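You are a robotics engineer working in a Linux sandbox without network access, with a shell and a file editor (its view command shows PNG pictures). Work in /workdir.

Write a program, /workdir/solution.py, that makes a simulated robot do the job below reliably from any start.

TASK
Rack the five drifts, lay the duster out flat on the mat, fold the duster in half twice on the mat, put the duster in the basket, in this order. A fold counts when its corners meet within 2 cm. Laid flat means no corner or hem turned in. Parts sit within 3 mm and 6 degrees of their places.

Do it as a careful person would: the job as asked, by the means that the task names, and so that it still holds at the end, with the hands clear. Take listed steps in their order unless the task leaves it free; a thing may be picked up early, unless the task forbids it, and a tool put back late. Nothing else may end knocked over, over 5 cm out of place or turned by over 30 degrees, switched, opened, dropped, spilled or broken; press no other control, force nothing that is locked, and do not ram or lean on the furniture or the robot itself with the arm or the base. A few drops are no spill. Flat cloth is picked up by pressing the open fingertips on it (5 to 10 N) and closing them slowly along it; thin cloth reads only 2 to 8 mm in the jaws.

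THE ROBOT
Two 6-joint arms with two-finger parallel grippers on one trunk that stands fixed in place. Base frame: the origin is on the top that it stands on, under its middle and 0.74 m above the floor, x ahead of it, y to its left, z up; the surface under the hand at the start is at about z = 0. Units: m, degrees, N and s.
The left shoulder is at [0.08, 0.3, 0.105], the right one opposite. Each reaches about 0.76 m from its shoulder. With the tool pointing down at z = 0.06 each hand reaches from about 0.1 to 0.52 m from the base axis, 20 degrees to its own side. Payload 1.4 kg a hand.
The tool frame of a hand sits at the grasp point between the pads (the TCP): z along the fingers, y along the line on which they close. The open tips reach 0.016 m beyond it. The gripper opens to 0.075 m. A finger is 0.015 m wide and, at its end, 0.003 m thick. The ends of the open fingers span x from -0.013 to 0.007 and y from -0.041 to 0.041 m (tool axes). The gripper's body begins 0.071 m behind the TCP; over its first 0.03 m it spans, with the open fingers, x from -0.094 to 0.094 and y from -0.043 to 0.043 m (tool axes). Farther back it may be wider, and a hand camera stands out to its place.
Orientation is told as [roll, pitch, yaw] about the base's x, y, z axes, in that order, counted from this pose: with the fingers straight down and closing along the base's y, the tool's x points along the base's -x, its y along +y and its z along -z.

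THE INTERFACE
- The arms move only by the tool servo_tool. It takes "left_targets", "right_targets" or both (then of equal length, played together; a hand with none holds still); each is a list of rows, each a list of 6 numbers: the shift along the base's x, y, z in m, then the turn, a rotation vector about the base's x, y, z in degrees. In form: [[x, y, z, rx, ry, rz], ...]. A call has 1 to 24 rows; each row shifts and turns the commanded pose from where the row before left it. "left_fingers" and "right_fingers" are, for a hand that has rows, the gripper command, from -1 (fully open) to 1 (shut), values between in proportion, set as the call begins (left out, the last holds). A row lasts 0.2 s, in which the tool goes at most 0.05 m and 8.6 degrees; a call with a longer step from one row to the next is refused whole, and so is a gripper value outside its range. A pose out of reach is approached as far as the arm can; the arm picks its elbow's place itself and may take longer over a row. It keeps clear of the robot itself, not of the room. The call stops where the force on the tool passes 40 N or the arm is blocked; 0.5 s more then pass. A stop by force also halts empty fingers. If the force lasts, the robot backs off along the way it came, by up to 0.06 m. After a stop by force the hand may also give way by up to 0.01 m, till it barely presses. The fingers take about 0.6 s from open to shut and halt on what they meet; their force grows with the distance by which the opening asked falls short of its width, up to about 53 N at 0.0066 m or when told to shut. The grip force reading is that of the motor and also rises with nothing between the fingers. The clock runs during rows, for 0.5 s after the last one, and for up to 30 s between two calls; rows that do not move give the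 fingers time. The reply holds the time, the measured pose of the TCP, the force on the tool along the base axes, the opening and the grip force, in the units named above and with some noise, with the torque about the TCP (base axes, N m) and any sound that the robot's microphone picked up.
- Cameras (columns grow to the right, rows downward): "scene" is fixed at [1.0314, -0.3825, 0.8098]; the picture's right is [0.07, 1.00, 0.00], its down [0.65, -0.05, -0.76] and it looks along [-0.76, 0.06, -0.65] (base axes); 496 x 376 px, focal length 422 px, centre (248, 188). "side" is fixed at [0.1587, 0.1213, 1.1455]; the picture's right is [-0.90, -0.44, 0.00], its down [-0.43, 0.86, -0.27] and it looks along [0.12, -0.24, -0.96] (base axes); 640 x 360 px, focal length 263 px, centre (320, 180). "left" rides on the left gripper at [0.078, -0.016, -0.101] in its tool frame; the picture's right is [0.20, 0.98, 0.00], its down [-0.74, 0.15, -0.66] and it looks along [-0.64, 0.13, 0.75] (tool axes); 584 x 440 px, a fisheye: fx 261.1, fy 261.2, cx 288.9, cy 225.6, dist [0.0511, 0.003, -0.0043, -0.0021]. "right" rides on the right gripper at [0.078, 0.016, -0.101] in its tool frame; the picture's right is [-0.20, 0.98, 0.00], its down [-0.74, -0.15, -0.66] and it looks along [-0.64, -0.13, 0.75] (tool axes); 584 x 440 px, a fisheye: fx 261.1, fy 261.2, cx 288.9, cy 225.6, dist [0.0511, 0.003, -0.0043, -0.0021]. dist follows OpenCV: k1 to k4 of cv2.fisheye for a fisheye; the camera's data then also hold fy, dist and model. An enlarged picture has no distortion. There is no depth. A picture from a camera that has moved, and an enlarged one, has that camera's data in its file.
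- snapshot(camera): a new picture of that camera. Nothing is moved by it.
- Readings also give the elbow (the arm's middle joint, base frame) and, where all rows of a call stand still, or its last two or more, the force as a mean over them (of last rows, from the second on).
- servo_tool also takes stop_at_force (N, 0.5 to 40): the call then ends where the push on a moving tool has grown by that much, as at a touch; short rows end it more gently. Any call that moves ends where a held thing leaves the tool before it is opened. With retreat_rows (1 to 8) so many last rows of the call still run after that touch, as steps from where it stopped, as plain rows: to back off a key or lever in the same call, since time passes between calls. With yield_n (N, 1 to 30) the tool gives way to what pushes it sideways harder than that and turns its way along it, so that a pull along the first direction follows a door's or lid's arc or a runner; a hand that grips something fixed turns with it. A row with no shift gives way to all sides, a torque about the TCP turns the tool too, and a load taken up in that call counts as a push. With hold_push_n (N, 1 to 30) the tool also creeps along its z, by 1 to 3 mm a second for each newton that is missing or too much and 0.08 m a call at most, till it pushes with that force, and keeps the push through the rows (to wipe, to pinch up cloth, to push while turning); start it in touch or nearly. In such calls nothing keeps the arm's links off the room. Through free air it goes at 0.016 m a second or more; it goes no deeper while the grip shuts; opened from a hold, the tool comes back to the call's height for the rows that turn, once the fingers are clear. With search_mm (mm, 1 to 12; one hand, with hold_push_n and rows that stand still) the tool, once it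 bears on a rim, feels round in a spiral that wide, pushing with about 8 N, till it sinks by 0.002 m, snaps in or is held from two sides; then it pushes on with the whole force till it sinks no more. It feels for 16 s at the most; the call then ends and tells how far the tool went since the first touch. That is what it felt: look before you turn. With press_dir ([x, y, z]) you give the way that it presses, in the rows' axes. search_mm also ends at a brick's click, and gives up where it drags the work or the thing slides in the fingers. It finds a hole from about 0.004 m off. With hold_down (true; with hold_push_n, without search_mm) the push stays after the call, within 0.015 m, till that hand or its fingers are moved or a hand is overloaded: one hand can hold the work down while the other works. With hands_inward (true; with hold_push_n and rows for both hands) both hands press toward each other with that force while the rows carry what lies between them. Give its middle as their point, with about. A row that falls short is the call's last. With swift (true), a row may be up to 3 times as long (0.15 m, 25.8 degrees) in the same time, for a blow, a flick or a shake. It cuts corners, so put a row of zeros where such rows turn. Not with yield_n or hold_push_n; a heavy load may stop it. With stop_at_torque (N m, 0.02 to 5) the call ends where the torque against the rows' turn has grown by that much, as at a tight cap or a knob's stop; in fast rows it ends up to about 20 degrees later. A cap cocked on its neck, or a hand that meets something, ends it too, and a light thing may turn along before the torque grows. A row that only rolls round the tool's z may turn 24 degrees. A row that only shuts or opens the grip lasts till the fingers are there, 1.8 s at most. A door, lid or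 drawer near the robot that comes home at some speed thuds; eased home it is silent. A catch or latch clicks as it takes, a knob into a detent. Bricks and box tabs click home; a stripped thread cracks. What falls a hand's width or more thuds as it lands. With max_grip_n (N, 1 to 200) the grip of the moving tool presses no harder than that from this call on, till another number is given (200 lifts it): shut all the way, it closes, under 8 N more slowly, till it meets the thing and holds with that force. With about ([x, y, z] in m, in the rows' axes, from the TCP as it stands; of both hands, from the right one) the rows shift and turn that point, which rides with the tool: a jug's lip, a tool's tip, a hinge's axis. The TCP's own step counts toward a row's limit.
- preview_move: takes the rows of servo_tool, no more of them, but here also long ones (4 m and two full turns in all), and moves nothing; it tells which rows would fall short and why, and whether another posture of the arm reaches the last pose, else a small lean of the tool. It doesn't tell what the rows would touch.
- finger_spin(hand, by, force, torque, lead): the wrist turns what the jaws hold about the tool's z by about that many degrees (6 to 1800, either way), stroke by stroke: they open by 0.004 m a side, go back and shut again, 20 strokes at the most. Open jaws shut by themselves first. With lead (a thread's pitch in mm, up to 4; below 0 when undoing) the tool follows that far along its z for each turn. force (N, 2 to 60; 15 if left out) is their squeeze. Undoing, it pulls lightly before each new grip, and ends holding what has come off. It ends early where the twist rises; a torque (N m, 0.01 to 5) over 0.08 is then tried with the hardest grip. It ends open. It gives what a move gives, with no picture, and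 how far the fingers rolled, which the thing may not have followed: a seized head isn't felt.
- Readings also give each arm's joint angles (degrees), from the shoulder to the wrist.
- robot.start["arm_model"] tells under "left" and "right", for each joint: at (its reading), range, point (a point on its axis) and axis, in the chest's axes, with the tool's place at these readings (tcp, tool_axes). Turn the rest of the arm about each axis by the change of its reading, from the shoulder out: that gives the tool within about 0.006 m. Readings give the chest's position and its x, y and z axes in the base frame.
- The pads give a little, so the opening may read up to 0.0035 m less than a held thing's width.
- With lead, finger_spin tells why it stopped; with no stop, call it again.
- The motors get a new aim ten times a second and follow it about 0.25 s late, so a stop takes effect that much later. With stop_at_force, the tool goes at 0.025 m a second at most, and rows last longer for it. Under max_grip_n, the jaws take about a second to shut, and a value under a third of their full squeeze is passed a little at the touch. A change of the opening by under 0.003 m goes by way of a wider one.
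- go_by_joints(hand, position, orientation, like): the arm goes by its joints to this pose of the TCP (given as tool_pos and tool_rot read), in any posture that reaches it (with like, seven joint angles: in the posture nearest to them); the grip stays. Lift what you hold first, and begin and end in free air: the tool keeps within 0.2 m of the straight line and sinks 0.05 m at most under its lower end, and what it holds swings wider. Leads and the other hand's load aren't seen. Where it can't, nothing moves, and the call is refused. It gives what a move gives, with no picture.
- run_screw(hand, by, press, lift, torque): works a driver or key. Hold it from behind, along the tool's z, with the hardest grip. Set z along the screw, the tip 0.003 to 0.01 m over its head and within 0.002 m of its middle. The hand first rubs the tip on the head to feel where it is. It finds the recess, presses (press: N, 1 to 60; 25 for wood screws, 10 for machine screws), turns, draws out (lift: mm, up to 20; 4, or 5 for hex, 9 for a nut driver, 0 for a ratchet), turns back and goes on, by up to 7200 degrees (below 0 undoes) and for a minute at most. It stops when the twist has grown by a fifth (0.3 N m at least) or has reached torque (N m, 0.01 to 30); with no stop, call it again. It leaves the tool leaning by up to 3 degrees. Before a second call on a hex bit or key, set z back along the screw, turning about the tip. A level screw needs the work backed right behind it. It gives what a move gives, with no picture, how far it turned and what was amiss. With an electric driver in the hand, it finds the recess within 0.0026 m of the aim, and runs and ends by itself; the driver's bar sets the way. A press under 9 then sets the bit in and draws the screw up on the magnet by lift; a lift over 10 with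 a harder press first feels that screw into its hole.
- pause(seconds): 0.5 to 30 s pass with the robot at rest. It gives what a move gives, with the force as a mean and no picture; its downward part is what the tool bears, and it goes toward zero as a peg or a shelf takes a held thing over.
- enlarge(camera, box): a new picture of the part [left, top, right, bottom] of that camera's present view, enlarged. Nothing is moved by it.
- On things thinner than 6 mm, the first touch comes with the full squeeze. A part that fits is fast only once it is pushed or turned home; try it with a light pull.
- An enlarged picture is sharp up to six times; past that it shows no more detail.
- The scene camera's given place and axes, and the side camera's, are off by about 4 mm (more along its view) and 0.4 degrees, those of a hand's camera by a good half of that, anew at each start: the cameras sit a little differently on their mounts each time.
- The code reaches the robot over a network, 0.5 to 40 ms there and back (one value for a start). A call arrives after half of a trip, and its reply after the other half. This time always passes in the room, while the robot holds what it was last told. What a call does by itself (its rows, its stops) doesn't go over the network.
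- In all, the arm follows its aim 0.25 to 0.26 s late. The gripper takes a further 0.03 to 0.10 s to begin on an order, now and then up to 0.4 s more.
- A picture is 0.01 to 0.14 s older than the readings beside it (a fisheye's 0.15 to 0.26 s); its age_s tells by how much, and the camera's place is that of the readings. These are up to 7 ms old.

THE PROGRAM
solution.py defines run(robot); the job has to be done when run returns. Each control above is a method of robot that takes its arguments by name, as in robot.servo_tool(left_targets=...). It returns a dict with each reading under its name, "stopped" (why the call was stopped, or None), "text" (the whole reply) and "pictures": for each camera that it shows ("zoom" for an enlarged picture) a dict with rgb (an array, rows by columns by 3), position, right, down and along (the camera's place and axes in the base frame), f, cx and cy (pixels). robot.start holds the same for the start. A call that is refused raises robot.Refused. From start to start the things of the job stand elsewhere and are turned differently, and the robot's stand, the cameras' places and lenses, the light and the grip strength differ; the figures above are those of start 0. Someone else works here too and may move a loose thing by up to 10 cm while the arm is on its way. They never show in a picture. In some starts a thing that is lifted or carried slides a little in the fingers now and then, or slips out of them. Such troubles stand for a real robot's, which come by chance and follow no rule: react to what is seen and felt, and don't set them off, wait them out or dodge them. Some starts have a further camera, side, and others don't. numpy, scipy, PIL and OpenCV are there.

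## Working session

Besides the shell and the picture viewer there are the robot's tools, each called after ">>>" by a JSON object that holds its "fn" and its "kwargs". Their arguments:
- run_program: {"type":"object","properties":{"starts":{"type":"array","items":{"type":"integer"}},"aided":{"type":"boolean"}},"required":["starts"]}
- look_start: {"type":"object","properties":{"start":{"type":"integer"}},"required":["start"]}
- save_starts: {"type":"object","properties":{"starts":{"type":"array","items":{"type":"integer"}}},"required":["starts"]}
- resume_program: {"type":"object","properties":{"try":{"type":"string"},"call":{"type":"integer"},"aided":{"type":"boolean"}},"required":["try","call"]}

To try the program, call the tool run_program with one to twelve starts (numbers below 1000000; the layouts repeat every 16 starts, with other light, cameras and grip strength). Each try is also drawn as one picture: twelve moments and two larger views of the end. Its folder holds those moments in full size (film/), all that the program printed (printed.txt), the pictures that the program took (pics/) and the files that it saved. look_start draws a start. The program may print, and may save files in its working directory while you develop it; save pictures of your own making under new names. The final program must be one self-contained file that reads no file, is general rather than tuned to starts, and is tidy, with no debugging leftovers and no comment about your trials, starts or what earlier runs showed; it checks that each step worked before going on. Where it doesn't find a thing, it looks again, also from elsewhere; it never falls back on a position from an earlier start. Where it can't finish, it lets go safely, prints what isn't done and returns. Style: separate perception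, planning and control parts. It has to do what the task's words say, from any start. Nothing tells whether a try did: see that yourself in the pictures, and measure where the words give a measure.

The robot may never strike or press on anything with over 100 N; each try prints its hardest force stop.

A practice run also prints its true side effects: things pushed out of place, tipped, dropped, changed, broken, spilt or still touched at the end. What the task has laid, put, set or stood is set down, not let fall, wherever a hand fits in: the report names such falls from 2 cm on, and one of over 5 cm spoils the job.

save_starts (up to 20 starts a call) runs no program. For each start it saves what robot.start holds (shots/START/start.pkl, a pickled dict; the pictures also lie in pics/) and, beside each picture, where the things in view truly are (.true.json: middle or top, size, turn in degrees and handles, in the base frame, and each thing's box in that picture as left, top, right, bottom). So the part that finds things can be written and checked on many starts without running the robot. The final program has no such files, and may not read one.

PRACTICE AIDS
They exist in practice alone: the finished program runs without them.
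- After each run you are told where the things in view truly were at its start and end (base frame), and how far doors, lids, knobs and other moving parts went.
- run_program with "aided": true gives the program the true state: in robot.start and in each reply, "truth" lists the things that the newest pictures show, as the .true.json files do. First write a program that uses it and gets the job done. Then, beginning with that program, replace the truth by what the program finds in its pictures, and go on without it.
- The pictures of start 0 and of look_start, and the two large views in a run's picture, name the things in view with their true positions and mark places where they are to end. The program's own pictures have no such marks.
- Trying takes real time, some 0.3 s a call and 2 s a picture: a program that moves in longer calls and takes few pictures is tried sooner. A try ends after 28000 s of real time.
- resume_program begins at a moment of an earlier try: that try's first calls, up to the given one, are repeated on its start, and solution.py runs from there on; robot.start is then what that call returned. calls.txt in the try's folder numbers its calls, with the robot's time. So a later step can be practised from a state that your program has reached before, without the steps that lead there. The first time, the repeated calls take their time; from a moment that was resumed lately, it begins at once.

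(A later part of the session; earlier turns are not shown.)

View /workdir/my/m.png

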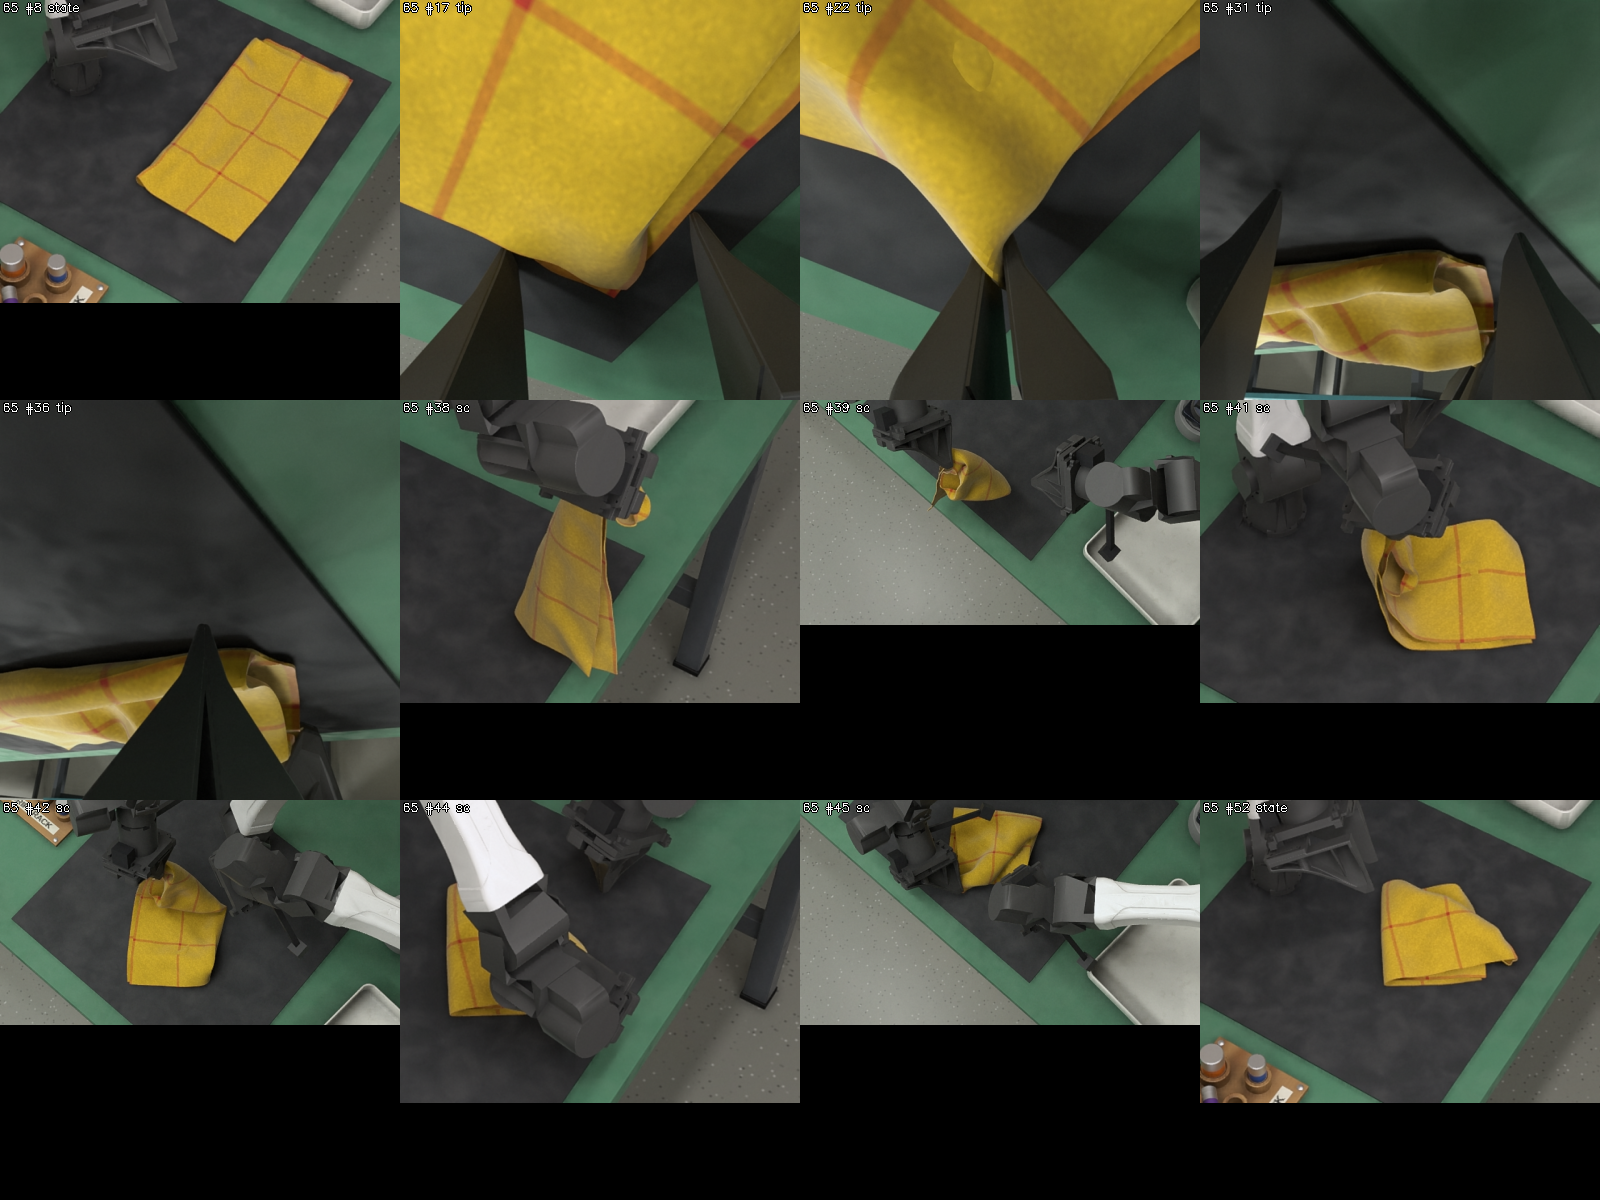

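```bash
cd /workdir && ls && wc -l src/*.py exp/*.py && cat mk show
```

```text
__pycache__
dev.py
exp
fake.py
mk
mont.py
my
pics
runs
shots
show
solution.py
src
start0
sub.py
   236 src/10_geometry.py
   154 src/20_views.py
   219 src/30_mat.py
   202 src/40_drifts.py
   103 src/45_duster.py
   123 src/60_paths.py
   105 src/62_drift_plans.py
   155 src/64_cloth_plans.py
   179 src/70_control.py
   147 src/80_racking.py
   121 src/82_duster.py
    66 exp/c1.py
    79 exp/c2.py
    47 exp/d1.py
    41 exp/devlib.py
    37 exp/e1.py
     5 exp/e10.py
     8 exp/e11.py
    20 exp/e12.py
    22 exp/e2.py
    33 exp/e3.py
    21 exp/e4.py
    33 exp/e5.py
    21 exp/e6.py
    20 exp/e7.py
    22 exp/e8.py
    59 exp/e9.py
     7 exp/f1.py
     9 exp/f2.py
    32 exp/g0.py
     7 exp/g1.py
    51 exp/h0.py
     7 exp/h1.py
    14 exp/h2.py
    28 exp/h3.py
    11 exp/h4.py
   169 exp/lib0.py
    28 exp/r0.py
     2 exp/r1.py
  2643 total
#!/bin/bash
# ./mk eN  -> dev build ; ./mk -> final build
cd /workdir
if [ -z "$1" ]; then cat src/*.py > solution.py; else cat src/*.py exp/devlib.py $(for a in "$@"; do echo exp/$a.py; done) > solution.py; fi
python3 -m py_compile solution.py
#!/bin/bash
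cd /workdir; r=$(ls runs | tail -1); echo $r; cut -c1-170 runs/$r/log.txt | grep -v -e "'name'" -e " area " -e "SAY real"; python3 - <<F
from dev import *
film('$r',cols=${1:-4},w=${2:-380})
F
```

```bash
cd /workdir && cat src/10_geometry.py src/20_views.py src/30_mat.py
```

```text
"""Racks five bearing drifts, lays a duster flat, folds it twice and puts it in a basket.

The parts of this file, in order: geometry, perception, planning, control and the job itself.
Lengths are in metres and angles in degrees; places are in the robot's base frame.
"""
import copy
import itertools
import re
from dataclasses import dataclass
from typing import NamedTuple

import cv2
import numpy as np
from scipy import ndimage
from scipy.optimize import least_squares
from scipy.spatial.transform import Rotation

# ======================================================================================
# Geometry
# ======================================================================================

LEFT, RIGHT = HANDS = ("left", "right")
OTHER = {LEFT: RIGHT, RIGHT: LEFT}
UP = np.array([0.0, 0.0, 1.0])
FINGERS_DOWN = np.diag([-1.0, 1.0, -1.0])

FOOT = {LEFT: np.array([0.06, 0.3]), RIGHT: np.array([0.06, -0.3])}
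MIRROR = {LEFT: -1.0, RIGHT: 1.0}
SHOULDER_OUT, SHOULDER_UP = 0.02, 0.105
UPPER_ARM, FOREARM, WRIST_LINK = 0.264, 0.2523, 0.074
FOREARM_CRANK = np.radians(13.77)
WRIST_IN_TOOL = np.array([-0.044, 0.0, -0.1663])
JOINT_LOW = np.array([-148.0, -88.0, 33.0, -88.0, 2.0, -118.0])
JOINT_HIGH = np.array([173.0, 118.0, 175.0, 88.0, 178.0, 118.0])
JAW_SPAN = 0.075
TIP = np.array([-0.002, 0.0, 0.016])


def unit(v):
    v = np.asarray(v, float)
    return v / np.maximum(np.linalg.norm(v, axis=-1, keepdims=True), 1e-12)


def length(v):
    return np.linalg.norm(v, axis=-1)


def dot(a, b):
    return np.sum(a * b, axis=-1)


def column(values):
    return np.asarray(values, float)[..., None]


def at_height(xy, z):
    """The point or points xy, put at height z."""
    xy = np.asarray(xy, float)
    return np.stack(np.broadcast_arrays(xy[..., 0], xy[..., 1], z), axis=-1)


def bearing(v):
    return np.degrees(np.arctan2(np.asarray(v)[..., 1], np.asarray(v)[..., 0]))


def heading(angle):
    return np.stack([np.cos(np.radians(angle)), np.sin(np.radians(angle))], axis=-1)


def across(v):
    """The level vector or vectors v, turned a quarter turn to the left."""
    return np.stack([-v[..., 1], v[..., 0]], axis=-1)


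def wrap(angle, period=360.0):
    return (angle + period / 2) % period - period / 2


def turn(rotvec):
    """The rotation matrix for a rotation vector, or for each of many."""
    rotvec = np.asarray(rotvec, float)
    return Rotation.from_rotvec(rotvec.reshape(-1, 3), degrees=True).as_matrix().reshape(rotvec.shape + (3,))


def turn_between(start, end):
    return Rotation.from_matrix(end @ np.swapaxes(start, -1, -2)).as_rotvec(degrees=True)


def leaning(lean, towards):
    """The turn that swings downward fingers by `lean` towards the bearing `towards`."""
    return turn(column(lean) * at_height(-across(heading(towards)), 0.0))


def attitude(yaw, lean=0.0):
    """Tool axes with a level closing line, the fingers leaning towards the bearing `yaw`."""
    return leaning(lean, yaw) @ turn(column(yaw) * UP) @ FINGERS_DOWN


def arm_bearing(hand, point):
    return bearing(np.asarray(point)[..., :2] - FOOT[hand])


class Pose(NamedTuple):
    """A tool's place and its axes as columns; both may be stacks of many."""
    position: np.ndarray
    axes: np.ndarray

    @classmethod
    def placing(cls, local, point, axes):
        """The pose with these axes that puts the point `local` of the tool at `point`."""
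        return cls(point - axes @ local, axes)

    @classmethod
    def stacked(cls, poses):
        return cls(*map(np.array, zip(*poses)))

    def item(self, index):
        return Pose(self.position[index], self.axes[index])

    def at(self, local):
        return self.position + self.axes @ local

    def to_local(self, points):
        return (points - self.position) @ self.axes

    def moved(self, shift):
        return Pose(self.position + shift, self.axes)

    def changed(self, step):
        """The pose after a step: a shift, then a rotation vector."""
        return Pose(self.position + step[..., :3], turn(step[..., 3:]) @ self.axes)

    def step_to(self, other):
        return np.concatenate([other.position - self.position, turn_between(self.axes, other.axes)], axis=-1)


@dataclass
class Frame:
    """A place and a turn on the table."""
    centre: np.ndarray
    yaw: float

    def to_base(self, local):
        local = np.asarray(local, float)
        axis = heading(self.yaw)
        return self.centre + local[..., :1] * axis + local[..., 1:2] * across(axis)

    def to_local(self, points):
        axis = heading(self.yaw)
        return (np.asarray(points)[..., :2] - self.centre) @ np.stack([axis, across(axis)], axis=1)

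    def corners(self, size):
        """The corners of a rectangle of this size, anticlockwise."""
        return self.to_base(np.array([[-1, -1], [1, -1], [1, 1], [-1, 1]]) * np.asarray(size) / 2)


def joint_angles(hand, pose):
    """The six joint angles for a tool pose; the elbow is straight where the arm is too short."""
    wrist, fingers = pose.at(WRIST_IN_TOOL), pose.axes[..., 2]
    out = at_height(unit(wrist[..., :2] - FOOT[hand]), 0.0)
    pitch = np.arctan2(dot(fingers, out), fingers[..., 2]) % (2 * np.pi)
    side = np.arcsin(np.clip(dot(fingers[..., :2], across(out)), -1, 1))
    r = length(wrist[..., :2] - FOOT[hand]) - SHOULDER_OUT - WRIST_LINK * np.sin(pitch)
    h = wrist[..., 2] - SHOULDER_UP - WRIST_LINK * np.cos(pitch)
    bend = np.arccos(np.clip((r * r + h * h - UPPER_ARM ** 2 - FOREARM ** 2) / (2 * UPPER_ARM * FOREARM), -1, 1))
    shoulder = np.arctan2(r, h) - np.arctan2(FOREARM * np.sin(bend), UPPER_ARM + FOREARM * np.cos(bend))
    elbow = bend + FOREARM_CRANK
    unrolled = column(np.cos(pitch)) * out - column(np.sin(pitch)) * UP
    roll = np.arctan2(-dot(unrolled, pose.axes[..., 1]), dot(unrolled, pose.axes[..., 0]))
    sign = MIRROR[hand]
    angles = (sign * np.radians(bearing(out)), shoulder, elbow, pitch - shoulder - elbow,
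              np.pi / 2 - sign * side, sign * roll)
    return np.degrees(np.stack(angles, axis=-1))


def arm_shape(hand, angles):
    """For six joint angles: the shoulder, the elbow and two points of the wrist, and the tool's pose."""
    sign = MIRROR[hand]
    out = at_height(heading(sign * np.asarray(angles)[..., 0]), 0.0)
    _, shoulder, elbow, nod, side, roll = column(np.moveaxis(np.radians(angles), -1, 0))
    pitch, side = shoulder + elbow + nod, sign * (np.pi / 2 - side)
    points = [at_height(FOOT[hand], SHOULDER_UP) + SHOULDER_OUT * out]
    for link, slope in ((UPPER_ARM, shoulder), (FOREARM, shoulder + elbow - FOREARM_CRANK), (WRIST_LINK, pitch)):
        points.append(points[-1] + link * (np.sin(slope) * out + np.cos(slope) * UP))
    z = np.cos(side) * unit(points[3] - points[2]) + np.sin(side) * at_height(across(out), 0.0)
    unrolled = np.cos(pitch) * out - np.sin(pitch) * UP
    x = np.cos(roll) * unrolled + np.sin(sign * roll) * np.cross(z, unrolled)
    return points, Pose.placing(WRIST_IN_TOOL, points[3], np.stack([x, np.cross(z, x), z], axis=-1))


def tool_pose(hand, angles):
    return arm_shape(hand, angles)[1]


def jacobian(hand, angles):
    """The tool's step for a degree of each joint, as columns."""
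    return 100 * tool_pose(hand, angles).step_to(tool_pose(hand, angles + 0.01 * np.eye(6))).T


def joint_room(hand, pose):
    """How far the joint nearest to its end is from it; below zero for a pose out of reach."""
    angles = joint_angles(hand, pose)
    return np.minimum(angles - JOINT_LOW, JOINT_HIGH - angles).min(axis=-1)


HAND_BALLS = np.array([[0.09, 0.0, -0.116, 0.042], [0.03, 0.0, -0.145, 0.02], [-0.044, 0.0, -0.14, 0.04],
                       *([x, y, -0.085, 0.032] for x in (-0.074, -0.02) for y in (-0.03, 0.03)),
                       [-0.03, 0.0, -0.035, 0.03], [0.0, 0.0, 0.0, 0.02]])
ARM_RADIUS, FOOT_RADIUS = 0.037, 0.052
TRUNK_BALLS = np.array([[0.0, 0.0, 0.02, 0.055], *([0.0, 0.0, z, 0.035] for z in np.arange(0.08, 0.6, 0.05))])


def balls_of(hand, pose):
    """Balls (x, y, z, radius) that cover the foot with the upper arm, the forearm with the wrist, and the hand."""
    points = arm_shape(hand, joint_angles(hand, pose))[0]
    points = [np.broadcast_to(at_height(FOOT[hand], 0.02), points[0].shape)] + points
    links = [np.linspace(a, b, count, axis=-2) for a, b, count in zip(points, points[1:], (3, 8, 6, 2))]
    upper, lower = (np.insert(np.concatenate(links[i:i + 2], axis=-2), 3, ARM_RADIUS, axis=-1) for i in (0, 2))
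    upper[..., :4, 3] = FOOT_RADIUS
    gripper = np.stack([np.insert(pose.at(ball[:3]), 3, ball[3], axis=-1) for ball in HAND_BALLS], axis=-2)
    return upper, lower, gripper


def gap_between(balls, others):
    a, b = balls[..., :, None, :], others[..., None, :, :]
    return (length(a[..., :3] - b[..., :3]) - a[..., 3] - b[..., 3]).min(axis=(-1, -2))


def gap_to_body(hand, pose):
    """The room between a hand and its own upper arm, or between the arm and the trunk."""
    upper, lower, gripper = balls_of(hand, pose)
    return np.minimum(gap_between(upper, gripper), gap_between(np.concatenate([lower, gripper], axis=-2), TRUNK_BALLS))


def gap_between_arms(poses):
    return gap_between(*(np.concatenate(balls_of(hand, poses[hand]), axis=-2) for hand in HANDS))

# ======================================================================================
# Perception: pictures
# ======================================================================================


def box_points(xs, ys, zs):
    return np.array(list(itertools.product(xs, ys, zs)), float)


TRUNK_PARTS = [box_points((-0.05, 0.05), (-0.05, 0.05), (0.0, 0.06)), box_points((-0.02, 0.02), (-0.02, 0.02), (0.0, 1.0))]


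def hand_parts(opening):
    """Corner points of the gripper's convex parts, in tool axes."""
    finger = np.vstack([box_points((-0.008, 0.004), (0.0, 0.003), (0.017,)),
                        box_points((-0.085, 0.012), (0.0, 0.025), (-0.064,))]) + [0, opening / 2, 0]
    return [finger, finger * [1, -1, 1],
            box_points((-0.094, 0.002), (-0.066, 0.066), (-0.066, -0.1)),
            box_points((-0.078, -0.01), (-0.034, 0.034), (-0.1, -0.2))]


def camera_parts(hand):
    """Corner points of a hand's camera and of its stalk, in tool axes."""
    box = box_points((0.07, 0.108), (-0.004, 0.04), (-0.132, -0.094))
    stalk = np.vstack([box_points((-0.01,), (-0.01, 0.01), (-0.16, -0.145)), box_points((0.09,), (0.005, 0.025), (-0.14, -0.125))])
    return [corners * [1, MIRROR[hand], 1] for corners in (box, stalk)]


def points_within(corners, count=5):
    """Points on all the lines between the corners of a convex body."""
    first, second = np.triu_indices(len(corners), 1)
    return np.unique(np.linspace(corners[first], corners[second], count).reshape(-1, 3).round(4), axis=0)


@dataclass
class Chart:
    """A grid of square cells on the table: rows grow with x, columns with y."""
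    low: np.ndarray
    high: np.ndarray
    cell: float

    @classmethod
    def around(cls, centre, reach, cell):
        """A square chart with a cell right at its centre."""
        reach = cell * np.ceil(reach / cell)
        return cls(centre - reach, centre + reach + cell / 2, cell)

    def places(self):
        xs, ys = (np.arange(self.low[i], self.high[i], self.cell) for i in (0, 1))
        return np.stack(np.meshgrid(xs, ys, indexing="ij"), axis=-1)

    def place(self, pixels):
        return self.low + np.asarray(pixels, float)[..., ::-1] * self.cell

    def pixel(self, places):
        return ((np.asarray(places)[..., :2] - self.low) / self.cell)[..., ::-1]


def read_at(image, pixels):
    """The values of an image at pixels [..., (column, row)]; zero outside it."""
    shape = pixels.shape[:-1]
    grid = np.ascontiguousarray(pixels, np.float32).reshape(shape[0] if shape else 1, -1, 2)
    return cv2.remap(image.astype(np.float32), grid, None, cv2.INTER_LINEAR).reshape(shape + image.shape[2:])


def mean_over(image, window):
    """At each cell, the mean of the image over the window put there."""
    return cv2.filter2D(image.astype(np.float32), -1, window / window.sum(), borderType=cv2.BORDER_CONSTANT)


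class View:
    """A picture with its camera's geometry."""

    def __init__(self, picture):
        self.rgb = np.asarray(picture["rgb"], np.float32)
        self.position = np.array(picture["position"], float)
        axes = np.stack([picture["right"], picture["down"], picture["along"]], axis=1)
        self.axes = Rotation.from_matrix(axes).as_matrix()
        self.focal = np.array([picture["f"], picture.get("fy", picture["f"])])
        self.centre = np.array([picture["cx"], picture["cy"]]) - 0.5
        self.fisheye = picture.get("model") == "fisheye"
        self.clear = np.ones(self.rgb.shape[:2], np.uint8)
        self.off_axis = np.linspace(0.0, 1.5, 1501)
        if self.fisheye:
            self.radii = self.off_axis * np.polyval([*picture["dist"][::-1], 1.0], self.off_axis ** 2)
            rows, columns = np.indices(self.clear.shape)
            self.clear[np.hypot(columns - self.centre[0], rows - self.centre[1]) > 1.1 * self.focal[0]] = 0
        else:
            self.radii = np.tan(self.off_axis)

    def project(self, points):
        local = (np.asarray(points) - self.position) @ self.axes
        radius = np.interp(np.arctan2(length(local[..., :2]), local[..., 2]), self.off_axis, self.radii)
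        return self.centre + self.focal * unit(local[..., :2]) * np.asarray(radius)[..., None]

    def rays(self, pixels):
        flat = (np.asarray(pixels, float) - self.centre) / self.focal
        angle = np.asarray(np.interp(length(flat), self.radii, self.off_axis))[..., None]
        return np.concatenate([unit(flat) * np.sin(angle), np.cos(angle)], axis=-1) @ self.axes.T

    def on_level(self, pixels, z):
        """Where the rays through these pixels meet the level z."""
        return meet_level(self.position, self.rays(pixels), z)

    def look_up(self, points):
        """The colours at these points, and whether the picture shows them."""
        pixels = self.project(points)
        return read_at(self.rgb, pixels), read_at(self.clear, pixels) > 0.99

    def hide(self, parts, margin=4):
        """Marks what these convex bodies, each given by its corner points, cover in the picture."""
        for points in map(points_within, parts):
            points = points[unit(points - self.position) @ self.axes[:, 2] > 0.1]
            if len(points) > 2:
                hull = cv2.convexHull(self.project(points).round().astype(np.int32))
                cv2.fillConvexPoly(self.clear, hull, 0)
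                cv2.polylines(self.clear, [hull], True, 0, 2 * margin)

    def camera_after(self, step, pivot):
        """The camera's place and axes after a step that turns about `pivot`."""
        rotation = turn(step[3:])
        return pivot + step[:3] + rotation @ (self.position - pivot), rotation @ self.axes


def meet_level(origin, rays, z):
    return origin[:2] + rays[..., :2] * ((z - origin[2]) / np.minimum(rays[..., 2:], -1e-3))


def greenness(rgb):
    return (rgb[..., 1] - rgb[..., 0]) / (rgb[..., 1] + rgb[..., 0] + 8.0)


def yellowness(rgb):
    return (rgb[..., 0] - rgb[..., 2]) / (rgb[..., 0] + rgb[..., 2] + 8.0)


def arm_parts(hand, pose, opening, with_camera=True):
    """Corner points of convex bodies that cover an arm with its hand, in the base frame."""
    angles = joint_angles(hand, pose)
    joints = [at_height(FOOT[hand], 0.035)] + arm_shape(hand, angles)[0]
    cube = ARM_RADIUS * box_points((-1, 1), (-1, 1), (-1, 1)) @ turn(MIRROR[hand] * angles[0] * UP).T
    carried = hand_parts(opening) + (camera_parts(hand) if with_camera else [])
    return ([pose.position + corners @ pose.axes.T for corners in carried]
            + [np.vstack([a + cube, b + cube]) for a, b in zip(joints, joints[1:])])


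def peak_offsets(scores, offsets):
    """For each row of scores, the offset of its peak (between samples) and the peak's height."""
    best = np.clip(scores.argmax(axis=1), 1, scores.shape[1] - 2)
    before, top, after = (scores[np.arange(len(scores)), best + i] for i in (-1, 0, 1))
    between = np.clip(0.5 * (after - before) / np.maximum(2 * top - before - after, 1e-9), -1, 1)
    return offsets[best] + between * (offsets[1] - offsets[0]), top



# ======================================================================================
# Perception: the mat and the rack, to whose edges all pictures are tied
# ======================================================================================

MAT_TOP = 0.003
DRIFT_WIDTHS = np.array([0.016, 0.019, 0.022, 0.026, 0.03])
FINE_SEARCH = 0.004
TABLE_COLOUR = np.array([96.0, 138.0, 108.0])


def is_table(rgb):
    return greenness(rgb) > 0.1


def is_grey(rgb):
    return (np.abs(greenness(rgb)) < 0.07) & (np.abs(yellowness(rgb)) < 0.16)


def is_wood(rgb):
    return (greenness(rgb) < -0.05) & (yellowness(rgb) > 0.18)


class Slab:
    """A flat rectangular thing that is fixed on the table. Each kind has its size, top and colour."""

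    def __init__(self, frame):
        self.frame = frame

    def beyond(self, points):
        """How far these points lie outside; below zero for points on the slab."""
        return (np.abs(self.frame.to_local(points)) - self.size / 2).max(axis=-1)

    def edge_marks(self, view, search):
        """Finds the edge within `search` of where it is expected: pixels, points on it, outward normals."""
        points, normals = rectangle_rim(self.frame, self.size)
        points = at_height(points, np.where(dot(view.position[:2] - points, normals) > 0, 0.0, self.top))
        offsets = np.arange(-search - 0.004, search + 0.004, 0.0005)
        outward = at_height(normals, 0.0)
        rgb, shown = view.look_up(points[:, None] + column(offsets) * outward[:, None])
        fits = np.roll(self.has_colour(rgb) & shown, 8, axis=1) & np.roll(is_table(rgb) & shown, -8, axis=1)
        fits[:, :8] = fits[:, -8:] = False
        rise = ndimage.gaussian_filter1d(rgb[..., 1] - rgb[..., 0], 2.0, axis=1, order=1)
        offset, strength = peak_offsets(np.where(fits, rise, 0.0), offsets)
        good = strength > 0.6
        return view.project(points + column(offset) * outward)[good], points[good], normals[good]

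    def fit_to(self, view, search):
        """Moves the frame onto the edges that the picture shows. Returns how many marks then agree."""
        for reach in (search, search / 2, FINE_SEARCH, FINE_SEARCH):
            pixels, points, normals = self.edge_marks(view, reach)
            if len(pixels) < 10:
                return 0
            gaps = edge_gaps(view.position, view.rays(pixels), points, normals)
            slopes = np.column_stack([normals, dot(across(points[:, :2] - self.frame.centre), normals), np.ones(len(gaps))])
            fit = least_squares(lambda x: np.append(slopes @ x - gaps, x[3]), np.zeros(4), loss="soft_l1", f_scale=reach / 8)
            self.frame = Frame(self.frame.centre + fit.x[:2], self.frame.yaw + np.degrees(fit.x[2]))
        return np.sum(np.abs(fit.fun) < self.size.max() / 150)


class Mat(Slab):
    size, top, period = np.array([0.42, 0.45]), MAT_TOP, 180
    has_colour = staticmethod(is_grey)


class Rack(Slab):
    """A wooden plate with a tube for each drift."""
    size, top, period = np.array([0.136, 0.156]), 0.0078, 360
    has_colour = staticmethod(is_wood)
    SOCKETS = np.array([[0.012, -0.048], [0.012, 0.0], [0.012, 0.048], [-0.04, -0.028], [-0.04, 0.028]])
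    BORES = DRIFT_WIDTHS / 2 + 0.0003
    BORE_TOP, LIP, WALL = 0.024, 0.026, 0.005

    def __init__(self, frame):
        super().__init__(frame)
        self.filled = np.zeros(len(self.SOCKETS), bool)

    def socket(self, index):
        return self.frame.to_base(self.SOCKETS[index])

    def edge_marks(self, view, search):
        marks = super().edge_marks(view, search)
        if search > FINE_SEARCH or self.filled.all():
            return marks
        return tuple(map(np.concatenate, zip(marks, self.bore_marks(view))))

    def bore_marks(self, view):
        """Marks like those of the edge, where the dark bores of the empty tubes meet their bright lips."""
        empty = np.repeat(np.flatnonzero(~self.filled), 20)
        normals = heading(18.0 * np.arange(len(empty)))
        points = at_height(self.socket(empty) + column(self.BORES[empty]) * normals, self.BORE_TOP)
        offsets, outward = np.arange(-0.004, 0.004, 0.0002), at_height(normals, 0.0)
        rgb, shown = view.look_up(points[:, None] + column(offsets) * outward[:, None])
        rise = ndimage.gaussian_filter1d(np.log(rgb[..., 0] + 5.0), 2.5, axis=1, order=1)
        offset, strength = peak_offsets(rise * is_wood(rgb), offsets)
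        sight = view.position - points
        good = (strength > 0.03) & shown.all(axis=1) & (dot(sight, outward) < 0.8 * sight[:, 2])
        return view.project(points + column(offset) * outward)[good], points[good], normals[good]


def rectangle_rim(frame, size, count=24):
    """Points along a rectangle's sides, and the outward normals there."""
    corners = frame.corners(size)
    sides = np.roll(corners, -1, axis=0) - corners
    share = column(np.linspace(0.04, 0.96, count))
    return (corners[:, None] + share * sides[:, None]).reshape(-1, 2), np.repeat(-across(unit(sides)), count, axis=0)


def edge_gaps(origin, rays, points, normals):
    """How far outside the edges through `points` these rays pass."""
    return dot(meet_level(origin, rays, points[:, 2:]) - points[:, :2], normals)


def rough_frame(view, slab, chart):
    """Where within the chart this picture shows a rectangle like the slab on the table, or None."""
    rgb, shown = view.look_up(at_height(chart.places(), slab.top))
    evidence = (slab.has_colour(rgb) & shown).astype(np.float32) - (is_table(rgb) & shown)
    window = Chart.around(np.zeros(2), length(slab.size) / 2 + 6 * chart.cell, chart.cell).places()
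    candidates = []
    for yaw in range(-90, 90, 5):
        beyond = type(slab)(Frame(np.zeros(2), yaw)).beyond(window) / chart.cell
        inner, outer = np.abs(beyond + 2.4) < 2.4, np.abs(beyond - 2.4) < 2.4
        _, top, _, pixel = cv2.minMaxLoc(mean_over(evidence, inner) - mean_over(evidence, outer))
        candidates.append((top, Frame(chart.place(pixel), float(yaw))))
    top, frame = max(candidates, key=lambda candidate: candidate[0])
    return frame if top > 0.7 else None


def find_slab(kind, view, chart):
    """The slab of this kind as the picture shows it within the chart, or None."""
    frame = rough_frame(view, kind(None), chart)
    if frame is None:
        return None
    slabs = [kind(Frame(frame.centre, wrap(frame.yaw + quarter, kind.period))) for quarter in range(0, kind.period, 90)]
    support = [slab.fit_to(view, 5 * chart.cell) for slab in slabs]
    return slabs[np.argmax(support)] if max(support) >= 20 else None


def tie(view, slab, pivot, guess, spread):
    """Corrects a view's pose by the edges of a slab.

    The correction is a step about `pivot`, expected to be `guess` with the covariance `spread`.
    Returns the step found and its covariance.
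    """
    as_read = copy.copy(view)
    root = np.linalg.cholesky(spread)
    x, doubt = np.zeros(6), np.eye(6)
    rounds = ((0.045, 5.0), (0.014, 2.0), (FINE_SEARCH, 1.0))
    for search, scale in rounds[0 if np.diag(spread)[3:].max() > 1.0 else 1:]:
        view.position, view.axes = as_read.camera_after(guess + root @ x, pivot)
        pixels, points, normals = slab.edge_marks(view, search)
        if len(pixels) < 8:
            x, doubt = np.zeros(6), np.eye(6)
            break
        rays = view.rays(pixels) @ view.axes
        along, outward = (view.project(points + at_height(0.001 * way, 0.0)) - view.project(points)
                          for way in (across(normals), normals))
        weight = 2000 * np.minimum(np.abs(dot(outward, across(unit(along)))), 1.0)

        def misfit(x):
            position, axes = as_read.camera_after(guess + root @ x, pivot)
            gaps = weight * edge_gaps(position, rays @ axes.T, points, normals)
            return np.append(np.sign(gaps) * scale * np.sqrt(np.log1p((gaps / scale) ** 2)), x)

        fit = least_squares(misfit, x, method="lm", max_nfev=150)
        x, doubt = fit.x, np.linalg.inv(0.25 * fit.jac.T @ fit.jac + 0.75 * np.eye(6))
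    view.position, view.axes = as_read.camera_after(guess + root @ x, pivot)
    return guess + root @ x, root @ doubt @ root.T


class ArmError:
    """A Kalman filter for the difference between an arm's readings and its true pose.

    Its values: the play of each joint, the offset of each joint, the sag of three joints,
    the shift of the foot, and the shift and turn of the hand's camera on its mount.
    """
    DOUBT = np.array([0.25, 0.25, 0.25, 0.3, 0.4, 0.3] + [1.0, 1.3, 1.3, 3.0, 3.0, 3.0] + [3.0, 3.0, 1.0]
                     + [0.01] * 3 + [0.002] * 3 + [0.25] * 3)

    def __init__(self, hand):
        self.hand = hand
        self.values = np.zeros(len(self.DOUBT))
        self.spread = np.diag(self.DOUBT ** 2)

    def effects(self, read):
        """The step of the tool's camera for a unit of each value, as columns."""
        angles = joint_angles(self.hand, read)
        joints = jacobian(self.hand, angles)
        points = np.array(arm_shape(self.hand, angles)[0])
        load, shoulder, elbow = length(np.array([(points[3] + read.position) / 2, *points[:2]])[:, :2] - FOOT[self.hand])
        sag = joints[:, 1:4] * [load - shoulder, load - elbow, np.sin(np.radians(angles[1:4].sum()))]
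        return np.hstack([joints, joints, sag, np.eye(6, 3), np.kron(np.eye(2), read.axes)])

    def of_tool(self, read):
        """The step from a tool pose as it is read to the true one."""
        return self.effects(read)[:, :-6] @ self.values[:-6]

    def forget_play(self, travel):
        """Accounts for the joints having moved by `travel`."""
        kept = np.append(np.exp(-travel / 4.0), np.ones(len(self.DOUBT) - 6))
        self.values *= kept
        self.spread = np.outer(kept, kept) * self.spread + np.diag((1 - kept ** 2) * self.DOUBT ** 2)

    def loosen(self):
        """Accounts for the pictures being tied to another slab from now on."""
        self.spread = self.spread + np.diag((0.4 * self.DOUBT) ** 2)

    def learn(self, view, read, slab):
        """Corrects a view of the hand's camera, and learns from the correction."""
        effects = self.effects(read)
        guess, spread = effects @ self.values, effects @ self.spread @ effects.T
        if slab is None:
            view.position, view.axes = view.camera_after(guess, read.position)
            return
        step, left_over = tie(view, slab, read.position, guess, spread)
        gain = self.spread @ effects.T @ np.linalg.inv(spread)
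        self.values = self.values + gain @ (step - guess)
        self.spread = self.spread - gain @ (spread - left_over) @ gain.T
```

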